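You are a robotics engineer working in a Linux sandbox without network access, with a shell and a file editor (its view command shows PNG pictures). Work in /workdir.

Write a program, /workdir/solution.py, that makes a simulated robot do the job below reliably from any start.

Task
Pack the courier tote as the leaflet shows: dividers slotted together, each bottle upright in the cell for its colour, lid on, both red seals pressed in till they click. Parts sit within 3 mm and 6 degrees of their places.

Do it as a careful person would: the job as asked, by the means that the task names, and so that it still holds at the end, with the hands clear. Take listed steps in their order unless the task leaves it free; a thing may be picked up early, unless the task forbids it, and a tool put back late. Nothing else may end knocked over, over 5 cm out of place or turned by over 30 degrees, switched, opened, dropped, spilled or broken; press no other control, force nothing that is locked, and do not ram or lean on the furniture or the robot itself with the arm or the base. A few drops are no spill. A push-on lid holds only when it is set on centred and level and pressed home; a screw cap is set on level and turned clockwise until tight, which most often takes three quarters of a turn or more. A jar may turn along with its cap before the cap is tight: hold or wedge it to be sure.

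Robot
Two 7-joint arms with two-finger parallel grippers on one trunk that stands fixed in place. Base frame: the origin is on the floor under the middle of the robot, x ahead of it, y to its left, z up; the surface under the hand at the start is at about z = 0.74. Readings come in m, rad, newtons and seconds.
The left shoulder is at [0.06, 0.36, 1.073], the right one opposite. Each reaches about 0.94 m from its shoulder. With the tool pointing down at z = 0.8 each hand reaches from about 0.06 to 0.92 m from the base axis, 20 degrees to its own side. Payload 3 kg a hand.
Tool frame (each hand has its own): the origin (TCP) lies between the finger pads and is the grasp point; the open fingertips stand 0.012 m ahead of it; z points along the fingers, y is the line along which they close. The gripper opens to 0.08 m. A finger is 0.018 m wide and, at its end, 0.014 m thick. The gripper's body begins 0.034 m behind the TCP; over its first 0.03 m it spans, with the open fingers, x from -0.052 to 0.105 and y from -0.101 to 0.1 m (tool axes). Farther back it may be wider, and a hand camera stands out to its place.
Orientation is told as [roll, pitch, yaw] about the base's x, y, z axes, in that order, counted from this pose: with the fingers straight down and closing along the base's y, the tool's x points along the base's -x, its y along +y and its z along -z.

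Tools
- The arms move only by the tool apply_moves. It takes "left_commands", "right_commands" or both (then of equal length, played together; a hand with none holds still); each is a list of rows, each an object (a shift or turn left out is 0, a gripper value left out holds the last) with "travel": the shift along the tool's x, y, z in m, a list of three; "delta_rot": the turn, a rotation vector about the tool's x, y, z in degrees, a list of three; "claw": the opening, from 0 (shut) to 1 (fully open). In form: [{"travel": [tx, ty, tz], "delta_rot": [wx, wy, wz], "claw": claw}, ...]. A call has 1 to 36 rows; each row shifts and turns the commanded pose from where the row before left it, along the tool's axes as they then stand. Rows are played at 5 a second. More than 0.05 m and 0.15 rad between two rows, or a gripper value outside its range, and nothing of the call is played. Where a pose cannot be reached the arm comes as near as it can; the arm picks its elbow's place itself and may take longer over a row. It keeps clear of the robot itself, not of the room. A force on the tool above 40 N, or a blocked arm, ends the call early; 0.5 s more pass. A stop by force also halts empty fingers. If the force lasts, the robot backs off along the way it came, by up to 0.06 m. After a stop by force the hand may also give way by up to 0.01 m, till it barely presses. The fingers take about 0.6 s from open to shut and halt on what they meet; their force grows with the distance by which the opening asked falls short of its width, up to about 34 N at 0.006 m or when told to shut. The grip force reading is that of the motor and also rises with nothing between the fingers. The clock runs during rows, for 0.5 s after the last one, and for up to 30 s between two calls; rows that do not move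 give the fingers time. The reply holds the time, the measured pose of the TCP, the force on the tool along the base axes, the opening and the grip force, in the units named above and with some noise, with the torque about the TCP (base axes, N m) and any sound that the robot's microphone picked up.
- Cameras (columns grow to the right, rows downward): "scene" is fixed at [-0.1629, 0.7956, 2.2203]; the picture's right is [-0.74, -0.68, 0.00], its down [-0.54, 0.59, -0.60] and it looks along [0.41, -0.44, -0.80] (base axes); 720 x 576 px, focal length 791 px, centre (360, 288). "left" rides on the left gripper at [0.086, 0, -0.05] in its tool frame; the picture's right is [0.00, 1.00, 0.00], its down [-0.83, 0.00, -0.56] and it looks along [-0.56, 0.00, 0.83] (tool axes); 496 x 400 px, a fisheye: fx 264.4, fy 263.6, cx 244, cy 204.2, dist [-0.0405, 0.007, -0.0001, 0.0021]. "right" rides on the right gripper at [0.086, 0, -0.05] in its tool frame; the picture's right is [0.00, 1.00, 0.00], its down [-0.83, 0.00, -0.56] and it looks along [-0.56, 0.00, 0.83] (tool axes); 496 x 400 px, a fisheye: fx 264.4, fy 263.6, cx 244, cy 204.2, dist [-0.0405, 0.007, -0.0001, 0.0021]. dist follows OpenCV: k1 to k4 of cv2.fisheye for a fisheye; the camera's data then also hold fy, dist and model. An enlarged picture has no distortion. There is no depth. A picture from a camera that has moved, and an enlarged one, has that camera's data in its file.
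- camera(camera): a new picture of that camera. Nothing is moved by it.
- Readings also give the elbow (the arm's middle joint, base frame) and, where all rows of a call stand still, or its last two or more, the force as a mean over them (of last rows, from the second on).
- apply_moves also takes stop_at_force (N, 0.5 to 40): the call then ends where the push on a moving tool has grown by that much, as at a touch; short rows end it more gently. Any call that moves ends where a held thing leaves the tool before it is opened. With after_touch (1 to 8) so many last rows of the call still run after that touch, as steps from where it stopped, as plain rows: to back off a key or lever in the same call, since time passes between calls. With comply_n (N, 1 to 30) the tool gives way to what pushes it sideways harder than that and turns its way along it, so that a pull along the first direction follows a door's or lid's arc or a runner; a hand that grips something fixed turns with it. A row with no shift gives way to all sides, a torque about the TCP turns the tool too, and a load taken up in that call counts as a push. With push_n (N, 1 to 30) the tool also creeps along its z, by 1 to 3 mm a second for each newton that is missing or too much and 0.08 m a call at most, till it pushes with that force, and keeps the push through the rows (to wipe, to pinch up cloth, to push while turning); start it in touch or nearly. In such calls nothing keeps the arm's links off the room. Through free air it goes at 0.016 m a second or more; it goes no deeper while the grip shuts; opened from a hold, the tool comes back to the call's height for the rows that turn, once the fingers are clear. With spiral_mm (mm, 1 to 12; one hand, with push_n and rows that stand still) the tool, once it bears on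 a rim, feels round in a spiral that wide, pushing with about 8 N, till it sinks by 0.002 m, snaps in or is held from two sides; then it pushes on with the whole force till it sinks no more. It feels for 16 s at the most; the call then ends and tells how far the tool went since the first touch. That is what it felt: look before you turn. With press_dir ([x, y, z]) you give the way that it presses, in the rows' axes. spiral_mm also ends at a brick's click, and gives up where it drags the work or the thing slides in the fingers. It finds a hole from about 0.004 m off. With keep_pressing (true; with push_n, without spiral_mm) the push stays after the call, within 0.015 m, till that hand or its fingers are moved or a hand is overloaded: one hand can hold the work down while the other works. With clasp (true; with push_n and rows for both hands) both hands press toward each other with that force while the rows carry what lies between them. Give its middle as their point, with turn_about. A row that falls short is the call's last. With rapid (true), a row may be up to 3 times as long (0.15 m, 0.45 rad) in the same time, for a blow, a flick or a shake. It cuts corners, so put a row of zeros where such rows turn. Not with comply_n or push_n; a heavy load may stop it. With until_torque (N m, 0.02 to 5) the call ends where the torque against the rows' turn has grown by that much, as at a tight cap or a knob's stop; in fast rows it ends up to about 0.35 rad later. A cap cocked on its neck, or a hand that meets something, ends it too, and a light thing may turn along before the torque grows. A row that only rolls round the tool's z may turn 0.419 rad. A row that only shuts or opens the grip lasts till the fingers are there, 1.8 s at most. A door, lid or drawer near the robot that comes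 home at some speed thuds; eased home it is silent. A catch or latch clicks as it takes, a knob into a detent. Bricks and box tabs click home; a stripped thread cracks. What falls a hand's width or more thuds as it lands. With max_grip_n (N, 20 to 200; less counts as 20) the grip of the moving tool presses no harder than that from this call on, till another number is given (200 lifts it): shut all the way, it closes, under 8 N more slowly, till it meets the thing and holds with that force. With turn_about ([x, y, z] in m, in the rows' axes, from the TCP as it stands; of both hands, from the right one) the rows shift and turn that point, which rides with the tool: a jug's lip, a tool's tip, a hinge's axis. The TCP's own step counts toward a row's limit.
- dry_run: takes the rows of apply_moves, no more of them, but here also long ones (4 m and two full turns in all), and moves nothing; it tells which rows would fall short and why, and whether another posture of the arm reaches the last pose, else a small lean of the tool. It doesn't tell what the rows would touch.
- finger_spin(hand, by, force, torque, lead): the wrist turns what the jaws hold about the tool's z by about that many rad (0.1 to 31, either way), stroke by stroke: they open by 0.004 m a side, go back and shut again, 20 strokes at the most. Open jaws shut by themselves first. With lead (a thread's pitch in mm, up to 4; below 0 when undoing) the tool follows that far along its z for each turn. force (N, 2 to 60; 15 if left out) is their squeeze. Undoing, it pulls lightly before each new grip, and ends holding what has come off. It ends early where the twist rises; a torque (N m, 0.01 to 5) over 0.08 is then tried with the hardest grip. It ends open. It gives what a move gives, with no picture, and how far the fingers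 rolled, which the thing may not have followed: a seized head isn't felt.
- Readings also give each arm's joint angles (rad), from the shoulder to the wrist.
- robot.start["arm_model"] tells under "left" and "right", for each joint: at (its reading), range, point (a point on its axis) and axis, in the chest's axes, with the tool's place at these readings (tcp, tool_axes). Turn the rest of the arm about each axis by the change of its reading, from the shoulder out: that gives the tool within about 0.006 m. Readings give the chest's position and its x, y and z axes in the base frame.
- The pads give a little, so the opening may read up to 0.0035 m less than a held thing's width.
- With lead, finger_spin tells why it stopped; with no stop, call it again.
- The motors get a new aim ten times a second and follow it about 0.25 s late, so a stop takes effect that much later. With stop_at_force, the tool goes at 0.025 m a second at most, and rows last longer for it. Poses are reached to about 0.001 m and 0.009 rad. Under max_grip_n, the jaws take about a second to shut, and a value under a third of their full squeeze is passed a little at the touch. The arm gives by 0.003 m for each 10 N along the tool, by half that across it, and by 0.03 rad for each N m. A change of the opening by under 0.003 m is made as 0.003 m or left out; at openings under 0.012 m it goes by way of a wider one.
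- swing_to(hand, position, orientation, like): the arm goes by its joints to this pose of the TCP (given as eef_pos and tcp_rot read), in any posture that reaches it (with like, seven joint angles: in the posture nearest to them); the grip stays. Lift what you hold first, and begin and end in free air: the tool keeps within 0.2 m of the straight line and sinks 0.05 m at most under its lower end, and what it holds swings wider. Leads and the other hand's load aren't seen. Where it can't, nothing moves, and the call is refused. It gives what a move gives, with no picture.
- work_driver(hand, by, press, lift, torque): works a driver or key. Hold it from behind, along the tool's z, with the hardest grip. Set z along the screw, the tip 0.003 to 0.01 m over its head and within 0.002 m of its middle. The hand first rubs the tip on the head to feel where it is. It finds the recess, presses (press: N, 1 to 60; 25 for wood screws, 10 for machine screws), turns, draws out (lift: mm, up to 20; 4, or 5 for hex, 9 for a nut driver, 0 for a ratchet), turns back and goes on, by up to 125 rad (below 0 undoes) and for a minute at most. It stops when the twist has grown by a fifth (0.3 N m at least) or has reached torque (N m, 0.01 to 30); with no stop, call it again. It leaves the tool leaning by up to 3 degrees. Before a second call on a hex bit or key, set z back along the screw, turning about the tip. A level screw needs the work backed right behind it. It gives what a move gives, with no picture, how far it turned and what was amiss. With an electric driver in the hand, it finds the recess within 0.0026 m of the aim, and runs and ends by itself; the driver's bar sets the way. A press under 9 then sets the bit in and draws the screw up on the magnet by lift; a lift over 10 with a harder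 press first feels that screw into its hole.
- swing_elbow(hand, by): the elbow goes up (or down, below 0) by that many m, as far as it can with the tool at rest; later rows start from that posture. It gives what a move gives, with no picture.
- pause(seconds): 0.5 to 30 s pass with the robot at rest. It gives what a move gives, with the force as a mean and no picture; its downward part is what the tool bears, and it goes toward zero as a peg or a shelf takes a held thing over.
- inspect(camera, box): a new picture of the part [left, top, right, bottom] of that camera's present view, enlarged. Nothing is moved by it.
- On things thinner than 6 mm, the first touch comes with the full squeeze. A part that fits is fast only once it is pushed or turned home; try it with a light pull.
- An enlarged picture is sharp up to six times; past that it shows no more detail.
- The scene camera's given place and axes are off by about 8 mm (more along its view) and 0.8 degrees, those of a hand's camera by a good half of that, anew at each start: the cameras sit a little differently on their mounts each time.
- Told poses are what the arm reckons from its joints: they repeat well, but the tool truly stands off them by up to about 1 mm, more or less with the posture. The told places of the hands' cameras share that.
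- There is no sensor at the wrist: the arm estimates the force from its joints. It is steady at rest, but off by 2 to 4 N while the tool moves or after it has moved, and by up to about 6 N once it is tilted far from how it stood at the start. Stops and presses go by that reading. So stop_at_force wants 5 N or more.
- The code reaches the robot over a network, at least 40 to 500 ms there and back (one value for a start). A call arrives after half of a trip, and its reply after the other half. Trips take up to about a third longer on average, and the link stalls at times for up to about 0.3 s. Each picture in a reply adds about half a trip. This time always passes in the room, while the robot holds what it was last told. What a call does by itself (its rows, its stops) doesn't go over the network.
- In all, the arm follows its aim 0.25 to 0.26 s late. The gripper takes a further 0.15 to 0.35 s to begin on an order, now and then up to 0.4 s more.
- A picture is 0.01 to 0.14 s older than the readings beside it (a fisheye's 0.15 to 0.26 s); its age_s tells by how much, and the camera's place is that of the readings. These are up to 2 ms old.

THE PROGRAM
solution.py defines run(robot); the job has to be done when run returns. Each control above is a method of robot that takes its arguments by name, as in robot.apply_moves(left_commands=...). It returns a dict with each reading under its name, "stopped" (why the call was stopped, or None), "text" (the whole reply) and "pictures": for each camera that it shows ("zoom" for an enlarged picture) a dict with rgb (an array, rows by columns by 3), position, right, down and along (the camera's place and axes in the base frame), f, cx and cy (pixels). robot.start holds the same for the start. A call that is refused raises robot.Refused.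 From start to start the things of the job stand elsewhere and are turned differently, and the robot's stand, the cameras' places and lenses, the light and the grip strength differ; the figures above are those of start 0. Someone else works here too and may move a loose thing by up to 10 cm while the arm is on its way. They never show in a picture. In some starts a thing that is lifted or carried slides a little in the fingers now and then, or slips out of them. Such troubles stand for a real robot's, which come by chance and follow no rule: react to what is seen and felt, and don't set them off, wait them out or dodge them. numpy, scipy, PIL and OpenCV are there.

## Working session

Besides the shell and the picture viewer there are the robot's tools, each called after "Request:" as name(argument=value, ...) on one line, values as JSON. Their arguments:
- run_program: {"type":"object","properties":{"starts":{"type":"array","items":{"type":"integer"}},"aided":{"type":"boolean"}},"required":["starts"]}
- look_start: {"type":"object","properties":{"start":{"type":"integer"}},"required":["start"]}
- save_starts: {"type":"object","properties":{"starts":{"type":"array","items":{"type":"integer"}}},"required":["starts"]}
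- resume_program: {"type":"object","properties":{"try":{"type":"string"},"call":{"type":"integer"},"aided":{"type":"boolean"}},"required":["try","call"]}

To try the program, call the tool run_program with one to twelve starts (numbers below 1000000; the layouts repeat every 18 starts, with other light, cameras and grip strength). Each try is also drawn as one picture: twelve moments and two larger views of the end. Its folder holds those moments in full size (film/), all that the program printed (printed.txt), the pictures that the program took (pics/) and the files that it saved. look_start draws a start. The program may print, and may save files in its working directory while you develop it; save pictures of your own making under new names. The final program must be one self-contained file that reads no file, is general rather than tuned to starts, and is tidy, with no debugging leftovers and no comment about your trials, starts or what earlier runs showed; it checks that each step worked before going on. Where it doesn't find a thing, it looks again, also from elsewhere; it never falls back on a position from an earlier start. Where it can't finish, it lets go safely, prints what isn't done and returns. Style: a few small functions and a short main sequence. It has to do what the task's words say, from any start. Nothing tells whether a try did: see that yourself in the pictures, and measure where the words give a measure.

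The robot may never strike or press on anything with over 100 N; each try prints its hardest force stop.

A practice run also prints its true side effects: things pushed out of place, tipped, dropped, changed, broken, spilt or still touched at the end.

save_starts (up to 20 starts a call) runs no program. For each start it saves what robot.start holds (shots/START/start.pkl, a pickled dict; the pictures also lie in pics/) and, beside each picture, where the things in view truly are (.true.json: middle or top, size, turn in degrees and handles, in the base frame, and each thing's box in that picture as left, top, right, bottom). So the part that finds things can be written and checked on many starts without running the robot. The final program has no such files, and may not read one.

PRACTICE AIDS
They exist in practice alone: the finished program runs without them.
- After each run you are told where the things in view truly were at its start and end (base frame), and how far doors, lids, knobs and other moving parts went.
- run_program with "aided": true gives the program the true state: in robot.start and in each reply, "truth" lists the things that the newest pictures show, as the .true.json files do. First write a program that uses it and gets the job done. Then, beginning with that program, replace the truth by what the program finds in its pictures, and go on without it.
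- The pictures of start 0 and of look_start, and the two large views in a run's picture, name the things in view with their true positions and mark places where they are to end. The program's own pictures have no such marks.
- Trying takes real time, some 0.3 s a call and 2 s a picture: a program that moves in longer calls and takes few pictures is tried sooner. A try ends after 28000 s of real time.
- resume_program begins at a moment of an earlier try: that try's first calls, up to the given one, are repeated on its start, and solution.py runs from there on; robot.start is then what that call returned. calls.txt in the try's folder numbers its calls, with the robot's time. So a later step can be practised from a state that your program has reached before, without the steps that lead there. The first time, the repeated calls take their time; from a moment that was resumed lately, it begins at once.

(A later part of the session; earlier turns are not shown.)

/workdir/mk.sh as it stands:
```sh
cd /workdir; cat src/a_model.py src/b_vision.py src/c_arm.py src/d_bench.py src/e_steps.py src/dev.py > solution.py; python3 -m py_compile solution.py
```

```bash
cd /workdir && cat src/e_steps.py src/dev.py; cat off.py scan.py show.py
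```

```text
# ------------------------------------------------------------------ picking and placing

def measure(thing, views):
    """Finds the thing again in close views; returns the motion from where it was thought to be."""
    again = fit(Thing(thing.shape, thing.pose.copy()), views, reach=8 * MM)
    note('measure', thing, again)
    if min(match_edges(view, again, 1.5 * MM)[1] for view in views) < SURE:
        raise Trouble(f"the {thing.shape.name} is not where it was")
    change = again.pose @ np.linalg.inv(thing.pose)
    thing.pose = again.pose
    return change


def examine(arm, thing, like):
    """A close view of the whole thing, with the hand held much like that."""
    corners = thing.corners()
    top = np.r_[thing.at[:2], corners[:, 2].max()]
    height = max(0.15 + 0.3 * np.ptp(corners, axis=0).max(), CRUISE - 0.02 - top[2])
    pose = arm.viewpoint(top, like.yaw, height, like.pitch)
    if pose is None:
        raise Trouble(f"the {arm.name} camera can't get to the {thing.shape.name}")
    arm.travel(pose)
    return arm.look(corners)


def choose(bench, things, holds, goals, enough=12 * MM):
    """The best plan for any of those things that its arm can follow."""
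    options = [plan for thing in things for plan in plans(bench, thing, holds, goals, enough)]
    for plan in sorted(options, key=lambda plan: -plan.score)[:8]:
        start, goal = plan.pose(plan.start), plan.pose(plan.goal)
        note('plan', plan, start, goal)
        if plan.arm.can_follow(via_cruise(plan.arm.pose(), start) + via_cruise(start, goal)):
            return plan
    return None


def arrange(bench, things, holds, goals, enough=12 * MM, lifts=None):
    """A plan for one of the things; if there is none, one of them is first set down at a better place."""
    if not things:
        raise Trouble("the part is not to be seen")
    plan = choose(bench, things, holds, goals, enough)
    if plan is None:
        thing = things[0]
        places = (frame(at, yaw) @ thing.shape.rest for at in bench.free_places()[:12]
                  for yaw in range(0, 360 if thing.shape.symmetry else 1, 45))
        good = list(islice((place for place in places if any(
            plan.score > 3 for plan in plans(bench, replace(thing, pose=place), holds, goals, enough))), 12))
        aside = choose(bench, [thing], lifts or holds, [pose for place in good for pose in standing(thing, place)])
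        if aside:
            pick(bench, aside)
            set_down(bench, aside)
            plan = choose(bench, [thing], holds, goals, enough)
    if plan is None:
        raise Trouble(f"no hand can bring the {things[0].shape.name} to its place")
    return plan


def pick(bench, plan, guide=None):
    """Takes the planned thing, which may be found by a guide that it stands in, and lifts it."""
    arm, hold, thing = plan.arm, plan.hold, plan.thing
    views = [examine(arm, guide or thing, plan.pose(plan.start))]
    plan.start = measure(guide or thing, views) @ plan.start
    arm.move(plan.pose(plan.start).up(0.07), opening=hold.width + hold.spare)
    blocked = arm.feel(plan.pose(plan.start).up(28 * MM), step=10 * MM)
    if not blocked and not guide:
        plan.start = measure(thing, views + [arm.look(thing.corners())]) @ plan.start
    grasp = plan.pose(plan.start)
    if blocked or arm.feel(grasp.up(8 * MM)) or arm.feel(grasp):
        raise Trouble(f"the hand met something on its way to the {thing.shape.name}")
    arm.grip(0)
    if not 0.6 * hold.width - MM < arm.opening() < hold.width + 4 * MM:
        raise Trouble(f"the fingers missed the {thing.shape.name}")
    plan.hold = replace(hold, tool=np.linalg.inv(plan.start) @ arm.tool())
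    bench.loose.remove(thing)
    note('gripped', plan)
    if arm.feel(arm.pose().up(18 * MM), force=15) or arm.move(grasp.at_least(CRUISE)):
        raise Trouble(f"the {thing.shape.name} did not come along")
    note('lifted', plan)


def bring(plan, height, tote=None):
    """Carries what is held over its place, and looks at the tote again if one is given."""
    arm = plan.arm
    arm.travel(plan.pose(plan.goal).up(height))
    if tote:
        view = arm.look(tote.corners())
        view.hide(arm.tool() @ np.linalg.inv(plan.hold.tool), plan.thing.shape.pieces)
        plan.goal = measure(tote, [view]) @ plan.goal
    note('brought', plan)


def lower(plan, stages):
    """Goes down in stages, setting the hand right at each; returns how high it met something."""
    arm, goal = plan.arm, plan.pose(plan.goal)
    for height in stages:
        if arm.feel(goal.up(height * MM), step=(5 if height > 2 else 1.5) * MM):
            break
    note('lowered', arm, goal)
    return arm.pose().at[2] - goal.at[2]


def let_go(plan):
    arm = plan.arm
    arm.grip(plan.hold.width + plan.hold.slack)
    if arm.feel(arm.pose().up(22 * MM)):
        raise Trouble("the hand caught on something")
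    note('released', plan)


def set_down(bench, plan):
    bring(plan, 0.03)
    lower(plan, (4, 0))
    let_go(plan)
    plan.thing.pose = plan.goal
    bench.loose.append(plan.thing)


def press(arm, top, force, over, beyond, like):
    """Presses on a point with the shut fingers; returns how much higher they came to rest."""
    goal = arm.unwound(Pose(top + mm(0, 0, 12), like.yaw))
    arm.grip(0)
    arm.move(goal.up(over + 15 * MM))
    arm.feel(goal.up(over))
    arm.feel(goal.up(-beyond), force, 1.5 * MM)
    note('pressed', arm, goal)
    return arm.pose().at[2] - goal.at[2]


# ------------------------------------------------------------------ the job

def pack_divider(bench, slot, x):
    rack = bench.of(RACK)[0]
    divider = min(bench.loose, key=lambda thing: np.linalg.norm(thing.at - racked(rack, slot).at))
    divider.pose = racked(rack, slot).pose
    seat = frame(mm(x, 0, FLOOR), 0 if divider.shape is LONG_DIVIDER else 90)
    short = 8 if divider.shape is LONG_DIVIDER else 17
    plan = arrange(bench, [divider], DIVIDER_HOLDS, alike(bench.tote.pose @ seat @ frame(mm(0, 0, short)), 180))
    pick(bench, plan, rack)
    bench.slots.remove(slot)
    bring(plan, 0.125, bench.tote)
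    if lower(plan, (102 - short, 82 - short, 67 - short, 6, 0)) > 3 * MM:
        raise Trouble("the divider did not go in")
    let_go(plan)
    divider.pose = bench.tote.pose @ seat
    if press(plan.arm, divider.at + mm(0, 0, DIVIDER_HEIGHT), 8, 5 * MM, 4 * MM, plan.pose(plan.goal)) > 2.5 * MM:
        raise Trouble("the divider stands too high")
    bench.packed.append(divider)


def pack_bottle(bench, colour, x, y):
    seat = frame(mm(x, y, FLOOR))
    plan = arrange(bench, bench.of(BOTTLES[colour]), BOTTLE_HOLDS, alike(bench.tote.pose @ seat, 0), 4 * MM)
    pick(bench, plan)
    bring(plan, 0.115, bench.tote)
    if lower(plan, (100, 65, 26, 12, 3, -3)) > 3 * MM:
        raise Trouble("the bottle did not go in")
    let_go(plan)
    plan.thing.pose = bench.tote.pose @ seat
    bench.packed.append(plan.thing)


def close_lid(bench):
    seat = frame(mm(0, 0, RIM - LID_LIP))
    plan = arrange(bench, bench.of(LID), LID_HOLDS, alike(bench.tote.pose @ seat, 180))
    plan.goal = measure(bench.tote, [examine(plan.arm, bench.tote, plan.pose(plan.goal))]) @ plan.goal
    pick(bench, plan)
    bring(plan, 0.05)
    if lower(plan, (25, 10, 3, -3)) > 2.5 * MM:
        raise Trouble("the lid did not go on")
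    let_go(plan)
    plan.thing.pose = bench.tote.pose @ seat
    bench.packed.append(plan.thing)


def press_seal(bench, x):
    lid = next(thing for thing in bench.packed if thing.shape is LID)
    hole = frame(mm(x, 0, LID_TOP))
    goals = alike(lid.pose @ hole @ frame(mm(0, 0, SEAL_TIP - 12)), 0)
    plan = arrange(bench, bench.of(SEAL), SEAL_HOLDS, goals, 6 * MM, SEAL_LIFTS)
    like = Pose(lid.at, plan.pose(plan.goal).yaw)
    plan.goal = measure(lid, [examine(plan.arm, lid, like)]) @ plan.goal
    pick(bench, plan)
    bring(plan, 0.04)
    if lower(plan, (26, 15, 0)) > 4 * MM:
        raise Trouble("the seal did not go in")
    let_go(plan)
    plan.arm.move(plan.arm.pose().up(0.03))
    press(plan.arm, (lid.pose @ hole)[:3, 3] + mm(0, 0, 16), 30, 14 * MM, 10 * MM, like)
    plan.arm.move(plan.arm.pose().up(0.04))
    note('released', plan)


def run(robot):
    bench = Bench(robot)
    views, zooms = bench.overview()
    bench.calibrate(views)
    bench.take_stock(views, zooms)
    note('stock', [(t.shape.name, np.round(t.at[:2], 3).tolist(), round(float(t.seen), 2)) for t in bench.loose])
    if np.sin(np.radians(bench.tote.yaw)) < 0:
        bench.tote.pose = bench.tote.pose @ frame(yaw=180)
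    steps = [(pack_divider, slot, x) for slot, x in zip(RACK_SLOTS, (0, -PITCH, 0, PITCH))]
    steps += [(pack_bottle, colour, row * (1.5 - k) * PITCH, -row * PITCH / 2)
              for row, order in ((1, range(4)), (-1, range(3, -1, -1))) for k in order for colour in [BACK_ROW[k]]]
    steps += [(close_lid,), (press_seal, HOLE_X), (press_seal, -HOLE_X)]
    for step, *arguments in steps:
        for attempt in range(3):
            try:
                note('step', step.__name__, arguments)
                step(bench, *arguments)
                break
            except Trouble as trouble:
                print(step.__name__, arguments, trouble)
                note('NOTE', trouble)
                note('trouble', bench)
                if 'not where' not in str(trouble) or any(a.read('gripper_force') > 10 and a.opening() > 0.001 for a in bench.arms):
                    return
                bench.take_stock(*bench.overview())
    for arm in bench.arms:
        arm.park()
    print('done')

# ---- development only
import pickle as _pk, time as _tm, re as _re
_LOG = []; _TR = open('trace.txt', 'w'); _S = dict(t=0, truth=[], n=0, tag='survey')
def _w(*a): print('%6.1f' % _S['t'], *a, file=_TR, flush=True)
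def _r(v, k=1000, d=1): return np.round(np.asarray(v, float) * k, d).tolist()
def _p(p): return '%s y%.1f p%.1f r%.1f' % (_r(p.at), p.yaw, p.pitch, p.roll)
_vinit = View.__init__
def _vlog(self, picture, arm):
    _vinit(self, picture, arm)
    self.n = len(_LOG)
    _LOG.append(dict(pic=dict(picture, rgb=cv2.imencode('.png', picture['rgb'])[1]), hand=arm.name, tool=arm.tool(), opening=arm.opening(), mount=arm.mount.copy(), wood=arm.wood, t=_S['t'], tag=_S['tag'], truth=_S['truth']))
View.__init__ = _vlog
def _near(at, name=None):
    c = [t for t in _S['truth'] if name is None or name in t['name']]
    if not c: return ''
    t = min(c, key=lambda t: np.linalg.norm(np.subtract(t['centre'], at)))
    return 'TRUE %s %s yaw %s tilt %s z %s' % (t['name'], _r(t['centre'], d=0), t.get('yaw'), t.get('tilt'), t.get('foot_top_z'))
def note(kind, *a):
    if kind == 'step': _S['tag'] = '%s%s' % a; _w('===== call', _S['n'], *a)
    elif kind == 'measure': _w('measure #%d' % (len(_LOG) - 1), a[0].shape.name, _r(a[1].at), 'yaw %.2f' % a[1].yaw, 'moved', _r(a[1].at - a[0].at), '%.2f' % wrap(a[1].yaw - a[0].yaw), 'seen %.2f' % a[1].seen, _near(a[1].at, a[0].shape.name))
    elif kind == 'plan': _w('plan', a[0].arm.name, a[0].thing.shape.name, 'score %.2f' % a[0].score, _p(a[1]), '->', _p(a[2]))
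    elif kind in ('gripped', 'lifted', 'brought', 'released'):
        plan = a[0]; arm = plan.arm
        th = plan.thing; v = arm.look(); part = arm.tool() @ np.linalg.inv(plan.hold.tool)
        c = Thing(th.shape, part).corners(); mid = (c.min(0) + c.max(0)) / 2
        _w(kind, '#%d' % v.n, _p(arm.pose()), 'w %.1f' % (arm.opening() * 1000), 'expect', _r(mid), 'top %.1f' % (c[:, 2].max() * 1000), _near(mid, th.shape.name))
    elif kind in ('lowered', 'pressed'): _w(kind, 'off', _r(a[0].pose().at - a[1].at), _r(a[0].pose().numbers()[3:] - a[1].numbers()[3:], 1, 2), 'F', _r(a[0].read('wrist_force'), 1))
    elif kind == 'trouble':
        for arm in a[0].arms: arm.look()
    else: _w(kind, *a)
class _Spy:
    def __init__(s, robot): s.robot = robot; s.start = robot.start; s.Refused = robot.Refused
    def __getattr__(s, name):
        def call(**k):
            r = getattr(s.robot, name)(**k); _S['n'] += 1
            _S['t'] = r.get('time_s', _S['t'])
            if r.get('truth') and r.get('pictures'): _S['truth'] = r['truth']['things'] if isinstance(r['truth'], dict) else r['truth']
            snd = [l for l in r['text'].split('\n') if _re.search('sound|hear|click|thud|micro', l)]
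            if r.get('stopped') or snd: _w('  call %d' % _S['n'], name, 'stopped:', str(r.get('stopped'))[:110], snd)
            return r
        return call
_run = run
def run(robot):
    t0 = _tm.process_time()
    try:
        _run(_Spy(robot))
    finally:
        _pk.dump(_LOG, open('log.pkl', 'wb')); print('sim %.0f s, cpu %.0f s, %d calls, %d views' % (_S['t'], _tm.process_time() - t0, _S['n'], len(_LOG)))
import pickle,glob,json,time,sys,os
exec(''.join(open('/workdir/src/'+f).read() for f in ('a_model.py','b_vision.py','c_arm.py','d_bench.py')))
class FA:
    def __init__(s,n): s.name=n; s.wood=None; s.mount=np.zeros(6)
    def tool(s): return s.t
    def opening(s): return s.o
def rawlog(d): return pickle.load(open(glob.glob('/workdir/runs/'+d+'/log.pkl')[0],'rb'))
def mkview(e,a=None,n=0):
    if a is None: a=FA(e['hand']); a.mount=e['mount']; a.wood=e['wood']
    a.t,a.o=e['tool'],e['opening']
    v=View(dict(e['pic'],rgb=cv2.imdecode(e['pic']['rgb'],1)),a); v.tag=e['tag']; v.n=n; return v
def load(d,upto=None):
    arms={h:FA(h) for h in('left','right')}
    return [mkview(e,arms[e['hand']],n) for n,e in enumerate(rawlog(d)[:upto])],arms
PAL=np.uint8([[120,90,50],[200,200,200],[170,170,170],[0,0,255],[60,60,255],[255,0,0],[0,255,0],[255,160,0],[140,0,200],[160,40,200],[255,140,200]])
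def draw(v,things=(),kinds=False,label=''):
    im=(PAL[v.kind] if kinds else np.uint8(255*(v.lens['rgb']/255)**0.8))[...,::-1].copy(); im[v.hidden>0]//=2
    for t in things:
        pts,px,n=outline(v,t); sh,f=find_edges(v,v.mask(t.shape.colour),px,n,4)
        for p,nn,s,ff in zip(px,n,sh,f):
            if np.abs(p).max()>2000: continue
            cv2.circle(im,tuple(np.int32(p*16)),12,(0,255,255) if ff else (0,0,255),-1,cv2.LINE_AA,4)
            if ff: cv2.line(im,tuple(np.int32(p*16)),tuple(np.int32((p+nn*s*10)*16)),(0,255,0),1,cv2.LINE_AA,4)
    cv2.putText(im,'%s %s %s'%(v.n,v.arm.name[0],label),(3,14),0,0.5,(255,255,255))
    return cv2.copyMakeBorder(im,0,496-im.shape[0],0,0,0)
def sheet(ims,f='/workdir/v/a.png',cols=4,sc=1):
    ims=list(ims)
    while len(ims)%cols: ims.append(ims[0]*0)
    cv2.imwrite(f,cv2.resize(np.vstack([np.hstack(ims[k:k+cols]) for k in range(0,len(ims),cols)]),None,fx=sc,fy=sc,interpolation=cv2.INTER_AREA))
def truth(s):
    T={}
    for c in ['scene','left','right']:
        for t in json.load(open(f'/workdir/shots/{s%18}/pics/000_{c}.true.json'))['things']: T[(t['name'],tuple(t['centre']))]=t
    return list(T.values())
class FR:
    def __init__(s,st): s.start=pickle.load(open(f'/workdir/shots/{st%18}/start.pkl','rb'))
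def rebench(run):
    s=int(run.split('start')[1]); L=rawlog(run); b=Bench(FR(s)); arms={h:FA(h) for h in('left','right')}
    n=next((k for k,e in enumerate(L) if e['tag']!='survey'),len(L)); vs=[mkview(e,arms[e['hand']],k) for k,e in enumerate(L[:n])]
    sv=[v for v in vs if 'dist' in v.lens][:6]
    b.tote=max([t for v in sv for t in detect([v],TOTE,spread=(30*MM,30*MM,10*MM,0,0,.3))],key=lambda t:t.seen); b.tote.at[2]=TABLE
    for h in('right','left'):
        c=[v for v in vs if v.arm.name==h and 'dist' not in v.lens and v.n>sv[-1].n+NZ(vs,sv)]
        if c: fit(b.tote,c,calibrate=True)
        fit(b.tote,c+[v for v in sv if v.arm.name==h],reach=4*MM,calibrate=True)
    b.take_stock(sv,[v for v in vs if 'dist' not in v.lens and v.n<sv[-1].n+1+NZ(vs,sv)]); b.cal=arms; return b,sv
def mapim(b):
    im=np.uint8(b.bare)[...,None]*np.uint8([60,100,140])
    for j,x in enumerate(b.back): im[j,min(int((x-MAP_X[0,0])/MAP_STEP),im.shape[1]-1)]=(0,0,255)
    for t in b.loose+[b.tote]:
        cv2.polylines(im,[cv2.convexHull(np.int32((t.corners()[:,:2]-[MAP_X[0,0],MAP_Y[0,0]])/MAP_STEP))],True,(0,255,0))
    return cv2.resize(im[::-1],None,fx=2,fy=2,interpolation=0)

def NZ(vs,sv): return sum(np.allclose(v.tool,sv[-1].tool) for v in vs if v.n>sv[-1].n)
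import sys,re,glob,ast,numpy as np
for d in sorted(glob.glob('/workdir/runs/%s_start*'%sys.argv[1]),key=lambda s:int(s.split('start')[1])):
    print('##',d.split('/')[-1]); step=''; shown=''
    for l in open(d+'/trace.txt'):
        l=l.rstrip(); flag=False
        if '=====' in l: step=l[7:]; continue
        m=re.search(r'^\s*\S+ (gripped|lifted|brought).*expect (\[.*?\]) top (\S+) TRUE (.*?) (\[.*?\]) yaw (\S+) tilt (\S+) z (\[.*?\])',l)
        if m:
            e=np.array(ast.literal_eval(m[2]));t=np.array(ast.literal_eval(m[5]));z=ast.literal_eval(m[8])
            dz=z[1]*1000-float(m[3]); 
            if np.linalg.norm((e-t)[:2])>2.2 or abs(dz)>1.6 or (float(m[7])>2 and 'seal' not in m[4]): flag=True; l='%s %s %s dxy %s dz %.1f tilt %s'%(l[:7],m[1],l.split()[2],np.round((t-e)[:2],1),dz,m[7])
        m=re.search(r'measure.*moved (\[.*?\]) \S+ seen (\S+)',l)
        if m and (np.linalg.norm(ast.literal_eval(m[1]))>4 or float(m[2])<0.55): flag=True
        if ' call ' in l and 'changed by as much' not in l: flag=True
        m=re.search(r'(lowered|pressed) off (\[.*?\])',l)
        if m and (np.abs(ast.literal_eval(m[2])).max()>1.7): flag=True
        if 'NOTE' in l: flag=True
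        if flag:
            if shown!=step: print(' ',step); shown=step
            print('   ',l[:int(sys.argv[2]) if len(sys.argv)>2 else 150])
from off import *
# python3 show.py run cols scale n...
L=rawlog(sys.argv[1]); sheet([draw(mkview(L[int(n)],n=int(n))) for n in sys.argv[4:]],cols=int(sys.argv[2]),sc=float(sys.argv[3]))
```

```bash
cd /workdir && sh mk.sh && ls runs | tail -20
```

```text
004_start7
005_start7
006_start13
006_start16
006_start2
006_start5
007_start0
007_start4
007_start7
008_start0
008_start4
008_start7
009_start0
009_start1
009_start2
009_start3
009_start5
009_start6
009_start8
009_start9
```

Request:
run_program(starts=[18,19,22,25,28,29,30,31,32,33,34,35], aided=true)

```text
start 18: the program ran to its end; ended at 948 s after 644 calls; force stops 0; side effects: none; picture: runs/010_start18/film.png
truly, at the start (base frame, m): courier tote middle [0.504, 0.058, 0.789], turned 124.0 degrees; long divider middle [0.7, 0.357, 0.775], turned -91.0 degrees; short divider middle [0.568, 0.359, 0.775], turned -91.0 degrees; short divider middle [0.612, 0.359, 0.775], turned -91.0 degrees; short divider middle [0.656, 0.358, 0.775], turned -91.0 degrees; green bottle middle [0.761, -0.162, 0.783], turned -43.0 degrees; green bottle middle [0.687, -0.119, 0.783], turned 79.0 degrees; orange bottle middle [0.46, -0.136, 0.783], turned 110.0 degrees; orange bottle middle [0.611, -0.15, 0.783], turned 118.0 degrees; purple bottle middle [0.537, -0.293, 0.783], turned 177.0 degrees; purple bottle middle [0.681, -0.051, 0.783], turned 117.0 degrees; pink bottle middle [0.645, -0.224, 0.783], turned 145.0 degrees; pink bottle middle [0.538, -0.195, 0.783], turned 147.0 degrees; tote lid middle [0.755, 0.12, 0.753], turned -90.0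 degrees; red seal middle [0.742, 0.415, 0.748], turned -89.0 degrees; red seal middle [0.482, 0.365, 0.748], turned 134.0 degrees
truly, at the end (base frame, m): courier tote middle [0.503, 0.056, 0.789], turned 123.0 degrees; tote lid middle [0.503, 0.055, 0.845], turned -57.0 degrees; red seal middle [0.565, -0.038, 0.839], turned 67.0 degrees; red seal middle [0.441, 0.151, 0.839], turned -123.0 degrees; guide spool middle [0.56, -0.71, 0.766], turned -90.0 degrees; unwinder base middle [0.61, -0.55, 0.795], turned -90.0 degrees; green bush middle [0.55, -0.39, 0.746], turned -90.0 degrees; narrow label roll middle [0.67, -0.73, 0.76], turned -90.0 degrees; red brake ring middle [0.73, -0.6, 0.745], turned -90.0 degrees
press_seal [-113] the seal is not where it was
done
sim 948 s, cpu 49 s, 644 calls, 162 views

start 19: the program ran to its end; ended at 789 s after 560 calls; force stops 0; side effects: tote seal is still touched; picture: runs/010_start19/film.png
truly, at the start (base frame, m): courier tote middle [0.608, -0.04, 0.789], turned 103.0 degrees; long divider middle [0.583, 0.222, 0.775], turned -105.0 degrees; short divider middle [0.455, 0.257, 0.775], turned -105.0 degrees; short divider middle [0.498, 0.245, 0.775], turned -105.0 degrees; short divider middle [0.54, 0.234, 0.775], turned -105.0 degrees; green bottle middle [0.817, -0.34, 0.783], turned 121.0 degrees; green bottle middle [0.783, -0.242, 0.783], turned 61.0 degrees; orange bottle middle [0.518, -0.375, 0.783], turned -8.0 degrees; orange bottle middle [0.602, -0.232, 0.783], turned 149.0 degrees; purple bottle middle [0.417, -0.283, 0.783], turned 61.0 degrees; purple bottle middle [0.439, 0.022, 0.783], turned 94.0 degrees; pink bottle middle [0.697, -0.253, 0.783], turned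 -97.0 degrees; pink bottle middle [0.349, -0.083, 0.783], turned -97.0 degrees; tote lid middle [0.755, -0.03, 0.753], turned -90.0 degrees; red seal middle [0.714, 0.333, 0.748], turned 172.0 degrees; red seal middle [0.745, 0.159, 0.748], turned -84.0 degrees
truly, at the end (base frame, m): courier tote middle [0.609, -0.042, 0.789], turned 103.0 degrees; tote lid middle [0.609, -0.042, 0.845], turned 103.0 degrees; red seal middle [0.583, 0.067, 0.839], turned 105.0 degrees; red seal middle [0.635, -0.153, 0.851], turned 148.0 degrees; green bush middle [0.55, -0.54, 0.746], turned -90.0 degrees; tote leaflet middle [0.929, 0.016, 0.873], turned -92.0 degrees; unwinder base middle [0.61, -0.7, 0.795], turned -90.0 degrees; grey platter middle [0.66, -0.51, 0.754], turned -90.0 degrees; slotted block middle [0.514, 0.22, 0.753], turned -105.0 degrees; guide spool middle [0.56, -0.86, 0.766], turned -90.0 degrees
press_seal [-113] the seal did not go in
sim 789 s, cpu 31 s, 560 calls, 130 views

start 22: the program ran to its end; ended at 920 s after 534 calls; force stops 0; side effects: none; picture: runs/010_start22/film.png
truly, at the start (base frame, m): courier tote middle [0.535, -0.002, 0.789], turned 69.0 degrees; long divider middle [0.741, 0.245, 0.775], turned -90.0 degrees; short divider middle [0.609, 0.245, 0.775], turned -90.0 degrees; short divider middle [0.653, 0.245, 0.775], turned -90.0 degrees; short divider middle [0.697, 0.245, 0.775], turned -90.0 degrees; green bottle middle [0.722, -0.17, 0.783], turned -106.0 degrees; green bottle middle [0.788, -0.332, 0.783], turned 65.0 degrees; orange bottle middle [0.553, -0.352, 0.783], turned -172.0 degrees; orange bottle middle [0.775, -0.266, 0.783], turned -120.0 degrees; purple bottle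 middle [0.546, -0.445, 0.783], turned -22.0 degrees; purple bottle middle [0.594, -0.274, 0.783], turned -172.0 degrees; pink bottle middle [0.675, -0.399, 0.783], turned -44.0 degrees; pink bottle middle [0.603, -0.189, 0.783], turned -82.0 degrees; tote lid middle [0.826, -0.029, 0.753], turned -87.0 degrees; red seal middle [0.676, 0.346, 0.748], turned -40.0 degrees; red seal middle [0.68, -0.052, 0.748], turned 5.0 degrees
truly, at the end (base frame, m): courier tote middle [0.541, 0.001, 0.789], turned 68.0 degrees; tote lid middle [0.54, 0.001, 0.845], turned -112.0 degrees; red seal middle [0.583, 0.105, 0.839], turned -39.0 degrees; red seal middle [0.68, -0.052, 0.748], turned 5.0 degrees; slotted block middle [0.677, 0.225, 0.753], turned -90.0 degrees; scanner battery middle [0.51, 0.65, 0.746], turned -87.0 degrees; scanner battery middle [0.598, 0.65, 0.746], turned -90.0 degrees; scanner battery middle [0.7, 0.685, 0.746], turned -91.0 degrees
press_seal [113] the right arm fell short
sim 919 s, cpu 29 s, 534 calls, 124 views

start 25: the program ran to its end; ended at 318 s after 239 calls; force stops 0; side effects: none; picture: runs/010_start25/film.png
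truly, at the start (base frame, m): courier tote middle [0.628, 0.001, 0.789], turned -86.0 degrees; long divider middle [0.675, 0.275, 0.775], turned -89.0 degrees; short divider middle [0.543, 0.272, 0.775], turned -89.0 degrees; short divider middle [0.587, 0.273, 0.775], turned -89.0 degrees; short divider middle [0.631, 0.274, 0.775], turned -89.0 degrees; green bottle middle [0.512, -0.15, 0.783], turned 91.0 degrees; green bottle middle [0.425, -0.113, 0.783], turned -95.0 degrees; orange bottle middle [0.678, -0.222, 0.783], turned -83.0 degrees; orange bottle middle [0.442, 0.018, 0.783], turned 90.0 degrees; purple bottle middle [0.603, -0.351, 0.783], turned 177.0 degrees; purple bottle middle [0.503, -0.433, 0.783], turned -103.0 degrees; pink bottle middle [0.453, -0.289, 0.783], turned -106.0 degrees; pink bottle middle [0.531, 0.018, 0.783], turned 3.0 degrees; tote lid middle [0.755, 0.02, 0.753], turned -90.0 degrees; red seal middle [0.757, 0.257, 0.748], turned 134.0 degrees; red seal middle [0.444, 0.158, 0.748], turned -140.0 degrees
truly, at the end (base frame, m): courier tote middle [0.63, 0.0, 0.789], turned -87.0 degrees; long divider middle [0.63, 0.0, 0.774], turned -87.0 degrees; short divider middle [0.627, 0.05, 0.774], turned 3.0 degrees; short divider middle [0.63, 0.001, 0.774], turned 3.0 degrees; short divider middle [0.633, -0.049, 0.774], turned 3.0 degrees; green bottle middle [0.512, -0.15, 0.783], turned 91.0 degrees; green bottle middle [0.425, -0.113, 0.783], turned -95.0 degrees; orange bottle middle [0.678, -0.222, 0.783], turned -83.0 degrees; orange bottle middle [0.442, 0.018, 0.783], turned 90.0 degrees; purple bottle middle [0.6, -0.359, 0.783], turned 160.0 degrees; purple bottle middle [0.503, -0.433, 0.783], turned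 -103.0 degrees; pink bottle middle [0.453, -0.289, 0.783], turned -106.0 degrees; pink bottle middle [0.65, 0.076, 0.787], turned 7.0 degrees; tote lid middle [0.755, 0.02, 0.753], turned -90.0 degrees; red seal middle [0.757, 0.257, 0.748], turned 134.0 degrees; red seal middle [0.444, 0.158, 0.748], turned -140.0 degrees
pack_bottle ['purple', 25.0, -25.0] the purple bottle did not come along
sim 318 s, cpu 16 s, 239 calls, 60 views

start 28: the program ran to its end; ended at 1013 s after 591 calls; force stops 0; side effects: tote seal is still touched; picture: runs/010_start28/film.png
truly, at the start (base frame, m): courier tote middle [0.52, 0.056, 0.789], turned 156.0 degrees; long divider middle [0.771, 0.339, 0.775], turned -86.0 degrees; short divider middle [0.64, 0.331, 0.775], turned -86.0 degrees; short divider middle [0.683, 0.334, 0.775], turned -86.0 degrees; short divider middle [0.727, 0.336, 0.775], turned -86.0 degrees; green bottle middle [0.619, -0.346, 0.783], turned 127.0 degrees; green bottle middle [0.503, -0.319, 0.783], turned -117.0 degrees; orange bottle middle [0.71, -0.257, 0.783], turned 35.0 degrees; orange bottle middle [0.451, -0.084, 0.783], turned 27.0 degrees; purple bottle middle [0.518, -0.104, 0.783], turned 98.0 degrees; purple bottle middle [0.782, -0.139, 0.783], turned 75.0 degrees; pink bottle middle [0.553, -0.192, 0.783], turned -178.0 degrees; pink bottle middle [0.808, -0.207, 0.783], turned 71.0 degrees; tote lid middle [0.775, 0.057, 0.753], turned 98.0 degrees; red seal middle [0.576, 0.442, 0.748], turned -3.0 degrees; red seal middle [0.555, 0.194, 0.748], turned -61.0 degrees
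truly, at the end (base frame, m): courier tote middle [0.523, 0.056, 0.789], turned 156.0 degrees; tote lid middle [0.524, 0.056, 0.845], turned 156.0 degrees; red seal middle [0.42, 0.102, 0.839], turned 176.0 degrees; red seal middle [0.628, 0.011, 0.856], turned 89.0 degrees; slotted block middle [0.709, 0.315, 0.753], turned -87.0 degrees; tote leaflet middle [0.997, -0.016, 0.873], turned -93.0 degrees; guide spool middle [0.61, -0.76, 0.766], turned -90.0 degrees; green bush middle [0.6, -0.44, 0.746], turned -90.0 degrees; unwinder base middle [0.66, -0.6, 0.795], turned -90.0 degrees
press_seal [-113] the seal did not go in
sim 1012 s, cpu 37 s, 591 calls, 141 views

start 29: the program ran to its end; ended at 477 s after 362 calls; force stops 0; side effects: none; picture: runs/010_start29/film.png
truly, at the start (base frame, m): courier tote middle [0.424, -0.002, 0.789], turned -30.0 degrees; long divider middle [0.672, 0.25, 0.775], turned -90.0 degrees; short divider middle [0.54, 0.25, 0.775], turned -90.0 degrees; short divider middle [0.584, 0.25, 0.775], turned -90.0 degrees; short divider middle [0.628, 0.25, 0.775], turned -90.0 degrees; green bottle middle [0.568, -0.193, 0.783], turned 48.0 degrees; green bottle middle [0.61, -0.416, 0.783], turned -7.0 degrees; orange bottle middle [0.629, 0.002, 0.783], turned 92.0 degrees; orange bottle middle [0.775, -0.359, 0.783], turned 165.0 degrees; purple bottle middle [0.761, -0.2, 0.783], turned -129.0 degrees; purple bottle middle [0.673, -0.278, 0.783], turned 63.0 degrees; pink bottle middle [0.401, -0.178, 0.783], turned -98.0 degrees; pink bottle middle [0.489, -0.329, 0.783], turned -44.0 degrees; tote lid middle [0.755, -0.03, 0.753], turned -90.0 degrees; red seal middle [0.704, 0.373,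 0.748], turned -109.0 degrees; red seal middle [0.449, 0.196, 0.748], turned 91.0 degrees
truly, at the end (base frame, m): courier tote middle [0.423, -0.003, 0.789], turned -29.0 degrees; long divider middle [0.423, -0.003, 0.774], turned -29.0 degrees; short divider middle [0.38, 0.021, 0.774], turned -119.0 degrees; short divider middle [0.423, -0.003, 0.774], turned -119.0 degrees; short divider middle [0.467, -0.028, 0.774], turned -119.0 degrees; green bottle middle [0.499, -0.018, 0.787], turned 49.0 degrees; green bottle middle [0.345, 0.013, 0.787], turned 8.0 degrees; orange bottle middle [0.457, 0.007, 0.787], turned 122.0 degrees; orange bottle middle [0.774, -0.297, 0.759], turned -54.0 degrees; purple bottle middle [0.761, -0.2, 0.783], turned -129.0 degrees; purple bottle middle [0.414, 0.032, 0.787], turned 124.0 degrees; pink bottle middle [0.37, 0.055, 0.787], turned -23.0 degrees; pink bottle middle [0.489, -0.329, 0.783], turned -44.0 degrees; tote lid middle [0.755, -0.03, 0.753], turned -90.0 degrees; red seal middle [0.704, 0.373, 0.748], turned -109.0 degrees; red seal middle [0.449, 0.196, 0.748], turned 91.0 degrees
pack_bottle ['orange', 25.0, 25.0] the orange bottle did not come along
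sim 477 s, cpu 23 s, 362 calls, 87 views

start 30: the program ran to its end; ended at 641 s after 392 calls; force stops 0; side effects: none; picture: runs/010_start30/film.png
truly, at the start (base frame, m): courier tote middle [0.678, 0.151, 0.789], turned -93.0 degrees; long divider middle [0.76, 0.413, 0.775], turned -98.0 degrees; short divider middle [0.629, 0.431, 0.775], turned -98.0 degrees; short divider middle [0.673, 0.425, 0.775], turned -98.0 degrees; short divider middle [0.716, 0.419, 0.775], turned -98.0 degrees; green bottle middle [0.574, -0.303, 0.783], turned -168.0 degrees; green bottle middle [0.769, -0.139, 0.783], turned 84.0 degrees; orange bottle middle [0.435, -0.115, 0.783], turned -79.0 degrees; orange bottle middle [0.542, 0.213, 0.783], turned 117.0 degrees; purple bottle middle [0.57, -0.16, 0.783], turned -135.0 degrees; purple bottle middle [0.849, -0.178, 0.783], turned 54.0 degrees; pink bottle middle [0.624, -0.082, 0.783], turned 120.0 degrees; pink bottle middle [0.543, 0.065, 0.783], turned 78.0 degrees; tote lid middle [0.817, 0.114, 0.753], turned -91.0 degrees; red seal middle [0.462, 0.254, 0.748], turned -113.0 degrees; red seal middle [0.495, 0.325, 0.748], turned -174.0 degrees
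truly, at the end (base frame, m): courier tote middle [0.677, 0.151, 0.789], turned -93.0 degrees; long divider middle [0.678, 0.151, 0.774], turned -93.0 degrees; short divider middle [0.677, 0.151, 0.774], turned -3.0 degrees; short divider middle [0.675, 0.101, 0.774], turned -3.0 degrees; green bottle middle [0.656, 0.227, 0.787], turned 12.0 degrees; green bottle middle [0.698, 0.076, 0.787], turned 171.0 degrees; orange bottle middle [0.701, 0.124, 0.787], turned 65.0 degrees; orange bottle middle [0.654, 0.177, 0.787], turned -123.0 degrees; purple bottle middle [0.704, 0.174, 0.787], turned 12.0 degrees; purple bottle middle [0.796, -0.138, 0.759], turned 55.0 degrees; pink bottle middle [0.624, -0.082, 0.783], turned 120.0 degrees; pink bottle middle [0.706, 0.224, 0.787], turned 75.0 degrees; tote lid middle [0.817, 0.114, 0.753], turned -91.0 degrees; red seal middle [0.462, 0.254, 0.748], turned -113.0 degrees; red seal middle [0.495, 0.325, 0.748], turned -174.0 degrees; grey platter middle [0.71, -0.36, 0.754], turned -90.0 degrees
pack_bottle ['purple', -25.0, 25.0] the purple bottle did not come along
sim 640 s, cpu 24 s, 392 calls, 93 views

start 31: the program ran to its end; ended at 823 s after 547 calls; force stops 0; side effects: none; picture: runs/010_start31/film.png
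truly, at the start (base frame, m): courier tote middle [0.67, 0.102, 0.789], turned -89.0 degrees; long divider middle [0.639, 0.356, 0.775], turned -96.0 degrees; short divider middle [0.508, 0.369, 0.775], turned -96.0 degrees; short divider middle [0.552, 0.365, 0.775], turned -96.0 degrees; short divider middle [0.596, 0.361, 0.775], turned -96.0 degrees; green bottle middle [0.422, -0.025, 0.783], turned 127.0 degrees; green bottle middle [0.458, -0.286, 0.783], turned 123.0 degrees; orange bottle middle [0.531, 0.045, 0.783], turned -12.0 degrees; orange bottle middle [0.58, -0.297, 0.783], turned -170.0 degrees; purple bottle middle [0.821, -0.15, 0.783], turned -56.0 degrees; purple bottle middle [0.677, -0.248, 0.783], turned -121.0 degrees; pink bottle middle [0.675, -0.145, 0.783], turned 99.0 degrees; pink bottle middle [0.493, -0.09, 0.783], turned -14.0 degrees; tote lid middle [0.806, 0.126, 0.753], turned -83.0 degrees; red seal middle [0.578, 0.18, 0.748], turned -152.0 degrees; red seal middle [0.587, 0.511, 0.748], turned -158.0 degrees
truly, at the end (base frame, m): courier tote middle [0.672, 0.101, 0.789], turned -89.0 degrees; tote lid middle [0.672, 0.101, 0.845], turned 91.0 degrees; red seal middle [0.67, 0.214, 0.839], turned 92.0 degrees; red seal middle [0.673, -0.012, 0.84], turned 162.0 degrees; guide spool middle [0.61, -0.71, 0.766], turned -90.0 degrees; scanner battery middle [0.51, 0.8, 0.746], turned -87.0 degrees; unwinder base middle [0.66, -0.55, 0.795], turned -90.0 degrees; scanner battery middle [0.598, 0.8, 0.746], turned -90.0 degrees; green bush middle [0.6, -0.39, 0.746], turned -90.0 degrees; slotted block middle [0.574, 0.343, 0.753], turned -96.0 degrees; narrow label roll middle [0.72, -0.73, 0.76], turned -90.0 degrees
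done
sim 822 s, cpu 27 s, 547 calls, 126 views

start 32: the program ran to its end; ended at 880 s after 636 calls; force stops 0; side effects: none; picture: runs/010_start32/film.png
truly, at the start (base frame, m): courier tote middle [0.701, 0.059, 0.789], turned -96.0 degrees; long divider middle [0.774, 0.319, 0.775], turned -109.0 degrees; short divider middle [0.649, 0.362, 0.775], turned -109.0 degrees; short divider middle [0.691, 0.348, 0.775], turned -109.0 degrees; short divider middle [0.733, 0.334, 0.775], turned -109.0 degrees; green bottle middle [0.71, -0.15, 0.783], turned 26.0 degrees; green bottle middle [0.793, -0.326, 0.783], turned 92.0 degrees; orange bottle middle [0.528, -0.245, 0.783], turned 146.0 degrees; orange bottle middle [0.57, -0.025, 0.783], turned 140.0 degrees; purple bottle middle [0.79, -0.132, 0.783], turned -24.0 degrees; purple bottle middle [0.795, -0.227, 0.783], turned -175.0 degrees; pink bottle middle [0.631, -0.13, 0.783], turned -79.0 degrees; pink bottle middle [0.607, -0.229, 0.783], turned -171.0 degrees; tote lid middle [0.853, 0.053, 0.753], turned -96.0 degrees; red seal middle [0.853, 0.292, 0.748], turned -132.0 degrees; red seal middle [0.6, 0.141, 0.748], turned 85.0 degrees
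truly, at the end (base frame, m): courier tote middle [0.702, 0.057, 0.789], turned -96.0 degrees; tote lid middle [0.703, 0.057, 0.845], turned -96.0 degrees; red seal middle [0.715, 0.17, 0.84], turned 111.0 degrees; red seal middle [0.69, -0.055, 0.84], turned -140.0 degrees; scanner battery middle [0.56, 0.7, 0.746], turned -87.0 degrees; scanner battery middle [0.648, 0.7, 0.746], turned -90.0 degrees; green bush middle [0.65, -0.49, 0.746], turned -90.0 degrees; unwinder base middle [0.71, -0.65, 0.795], turned -90.0 degrees; guide spool middle [0.66, -0.81, 0.766], turned -90.0 degrees
press_seal [-113] the seal is not where it was
done
sim 880 s, cpu 43 s, 636 calls, 154 views

start 33: the program ran to its end; ended at 884 s after 598 calls; force stops 0; side effects: none; picture: runs/010_start33/film.png
truly, at the start (base frame, m): courier tote middle [0.63, 0.055, 0.789], turned -91.0 degrees; long divider middle [0.712, 0.39, 0.775], turned -82.0 degrees; short divider middle [0.581, 0.372, 0.775], turned -82.0 degrees; short divider middle [0.625, 0.378, 0.775], turned -82.0 degrees; short divider middle [0.669, 0.384, 0.775], turned -82.0 degrees; green bottle middle [0.735, -0.09, 0.783], turned -79.0 degrees; green bottle middle [0.488, -0.207, 0.783], turned -136.0 degrees; orange bottle middle [0.416, -0.068, 0.783], turned -135.0 degrees; orange bottle middle [0.506, 0.126, 0.783], turned -169.0 degrees; purple bottle middle [0.611, -0.212, 0.783], turned -153.0 degrees; purple bottle middle [0.7, -0.181, 0.783], turned -116.0 degrees; pink bottle middle [0.67, -0.292, 0.783], turned -32.0 degrees; pink bottle middle [0.578, -0.31, 0.783], turned 34.0 degrees; tote lid middle [0.753, 0.107, 0.753], turned -89.0 degrees; red seal middle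 [0.45, 0.174, 0.748], turned -35.0 degrees; red seal middle [0.474, 0.076, 0.748], turned 4.0 degrees
truly, at the end (base frame, m): courier tote middle [0.634, 0.056, 0.789], turned -92.0 degrees; tote lid middle [0.635, 0.057, 0.845], turned 88.0 degrees; red seal middle [0.638, 0.169, 0.839], turned 110.0 degrees; red seal middle [0.63, -0.056, 0.84], turned 146.0 degrees; guide spool middle [0.56, -0.76, 0.766], turned -90.0 degrees; unwinder base middle [0.61, -0.6, 0.795], turned -90.0 degrees; green bush middle [0.55, -0.44, 0.746], turned -90.0 degrees; narrow label roll middle [0.67, -0.78, 0.76], turned -90.0 degrees; grey platter middle [0.66, -0.41, 0.754], turned -90.0 degrees; red brake ring middle [0.73, -0.65, 0.745], turned -90.0 degrees; slotted block middle [0.652, 0.361, 0.753], turned -83.0 degrees
done
sim 884 s, cpu 48 s, 598 calls, 139 views

start 34: the program ran to its end; ended at 877 s after 569 calls; force stops 0; side effects: tote seal is still touched; picture: runs/010_start34/film.png
truly, at the start (base frame, m): courier tote middle [0.611, 0.151, 0.789], turned -97.0 degrees; long divider middle [0.713, 0.423, 0.775], turned -79.0 degrees; short divider middle [0.584, 0.398, 0.775], turned -79.0 degrees; short divider middle [0.627, 0.406, 0.775], turned -79.0 degrees; short divider middle [0.67, 0.415, 0.775], turned -79.0 degrees; green bottle middle [0.659, -0.067, 0.783], turned 100.0 degrees; green bottle middle [0.649, -0.141, 0.783], turned -47.0 degrees; orange bottle middle [0.794, -0.142, 0.783], turned 96.0 degrees; orange bottle middle [0.432, 0.172, 0.783], turned -93.0 degrees; purple bottle middle [0.491, 0.139, 0.783], turned 170.0 degrees; purple bottle middle [0.522, -0.116, 0.783], turned -53.0 degrees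; pink bottle middle [0.485, 0.047, 0.783], turned -124.0 degrees; pink bottle middle [0.542, -0.2, 0.783], turned -162.0 degrees; tote lid middle [0.755, 0.12, 0.753], turned -90.0 degrees; red seal middle [0.755, 0.381, 0.748], turned -5.0 degrees; red seal middle [0.828, 0.159, 0.748], turned 97.0 degrees
truly, at the end (base frame, m): courier tote middle [0.608, 0.152, 0.789], turned -98.0 degrees; tote lid middle [0.608, 0.152, 0.845], turned 83.0 degrees; red seal middle [0.755, 0.381, 0.748], turned -5.0 degrees; red seal middle [0.62, 0.263, 0.856], turned 168.0 degrees; slotted block middle [0.653, 0.391, 0.753], turned -79.0 degrees; scanner battery middle [0.46, 0.8, 0.746], turned -87.0 degrees; tote leaflet middle [0.957, 0.115, 0.873], turned -90.0 degrees; scanner battery middle [0.548, 0.8, 0.746], turned -90.0 degrees; scanner battery middle [0.65, 0.835, 0.746], turned -91.0 degrees
press_seal [113] the seal is not where it was
press_seal [113] the seal did not go in
sim 876 s, cpu 40 s, 569 calls, 147 views

start 35: the program ran to its end; ended at 617 s after 395 calls; force stops 0; side effects: none; picture: runs/010_start35/film.png
truly, at the start (base frame, m): courier tote middle [0.577, -0.025, 0.789], turned 177.0 degrees; long divider middle [0.744, 0.337, 0.775], turned -89.0 degrees; short divider middle [0.612, 0.335, 0.775], turned -89.0 degrees; short divider middle [0.656, 0.336, 0.775], turned -89.0 degrees; short divider middle [0.7, 0.336, 0.775], turned -89.0 degrees; green bottle middle [0.767, -0.221, 0.783], turned -57.0 degrees; green bottle middle [0.863, -0.273, 0.783], turned -18.0 degrees; orange bottle middle [0.621, -0.313, 0.783], turned 165.0 degrees; orange bottle middle [0.698, 0.196, 0.783], turned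 7.0 degrees; purple bottle middle [0.837, -0.138, 0.783], turned 155.0 degrees; purple bottle middle [0.685, 0.097, 0.783], turned 78.0 degrees; pink bottle middle [0.611, -0.156, 0.783], turned 33.0 degrees; pink bottle middle [0.709, -0.31, 0.783], turned 10.0 degrees; tote lid middle [0.849, 0.029, 0.753], turned -87.0 degrees; red seal middle [0.537, 0.184, 0.748], turned 87.0 degrees; red seal middle [0.814, 0.37, 0.748], turned -45.0 degrees
truly, at the end (base frame, m): courier tote middle [0.576, -0.026, 0.789], turned 178.0 degrees; long divider middle [0.576, -0.026, 0.774], turned -2.0 degrees; short divider middle [0.526, -0.025, 0.774], turned -92.0 degrees; short divider middle [0.575, -0.026, 0.774], turned -92.0 degrees; short divider middle [0.626, -0.028, 0.774], turned -92.0 degrees; green bottle middle [0.652, -0.004, 0.787], turned -15.0 degrees; green bottle middle [0.501, -0.047, 0.787], turned -140.0 degrees; orange bottle middle [0.551, -0.05, 0.787], turned -107.0 degrees; orange bottle middle [0.602, -0.002, 0.787], turned -86.0 degrees; purple bottle middle [0.733, -0.091, 0.759], turned -100.0 degrees; purple bottle middle [0.552, -0.001, 0.787], turned 105.0 degrees; pink bottle middle [0.502, 0.001, 0.787], turned 135.0 degrees; pink bottle middle [0.709, -0.31, 0.783], turned 10.0 degrees; tote lid middle [0.849, 0.029, 0.753], turned -87.0 degrees; red seal middle [0.537, 0.184, 0.748], turned 87.0 degrees; red seal middle [0.814, 0.37, 0.748], turned -45.0 degrees
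pack_bottle ['purple', -25.0, 25.0] the right arm was stopped on its way: stopped in row 10 (right hand): the held thing left the tool; the commanded pose is now the measured one
sim 617 s, cpu 23 s, 395 calls, 94 views
```

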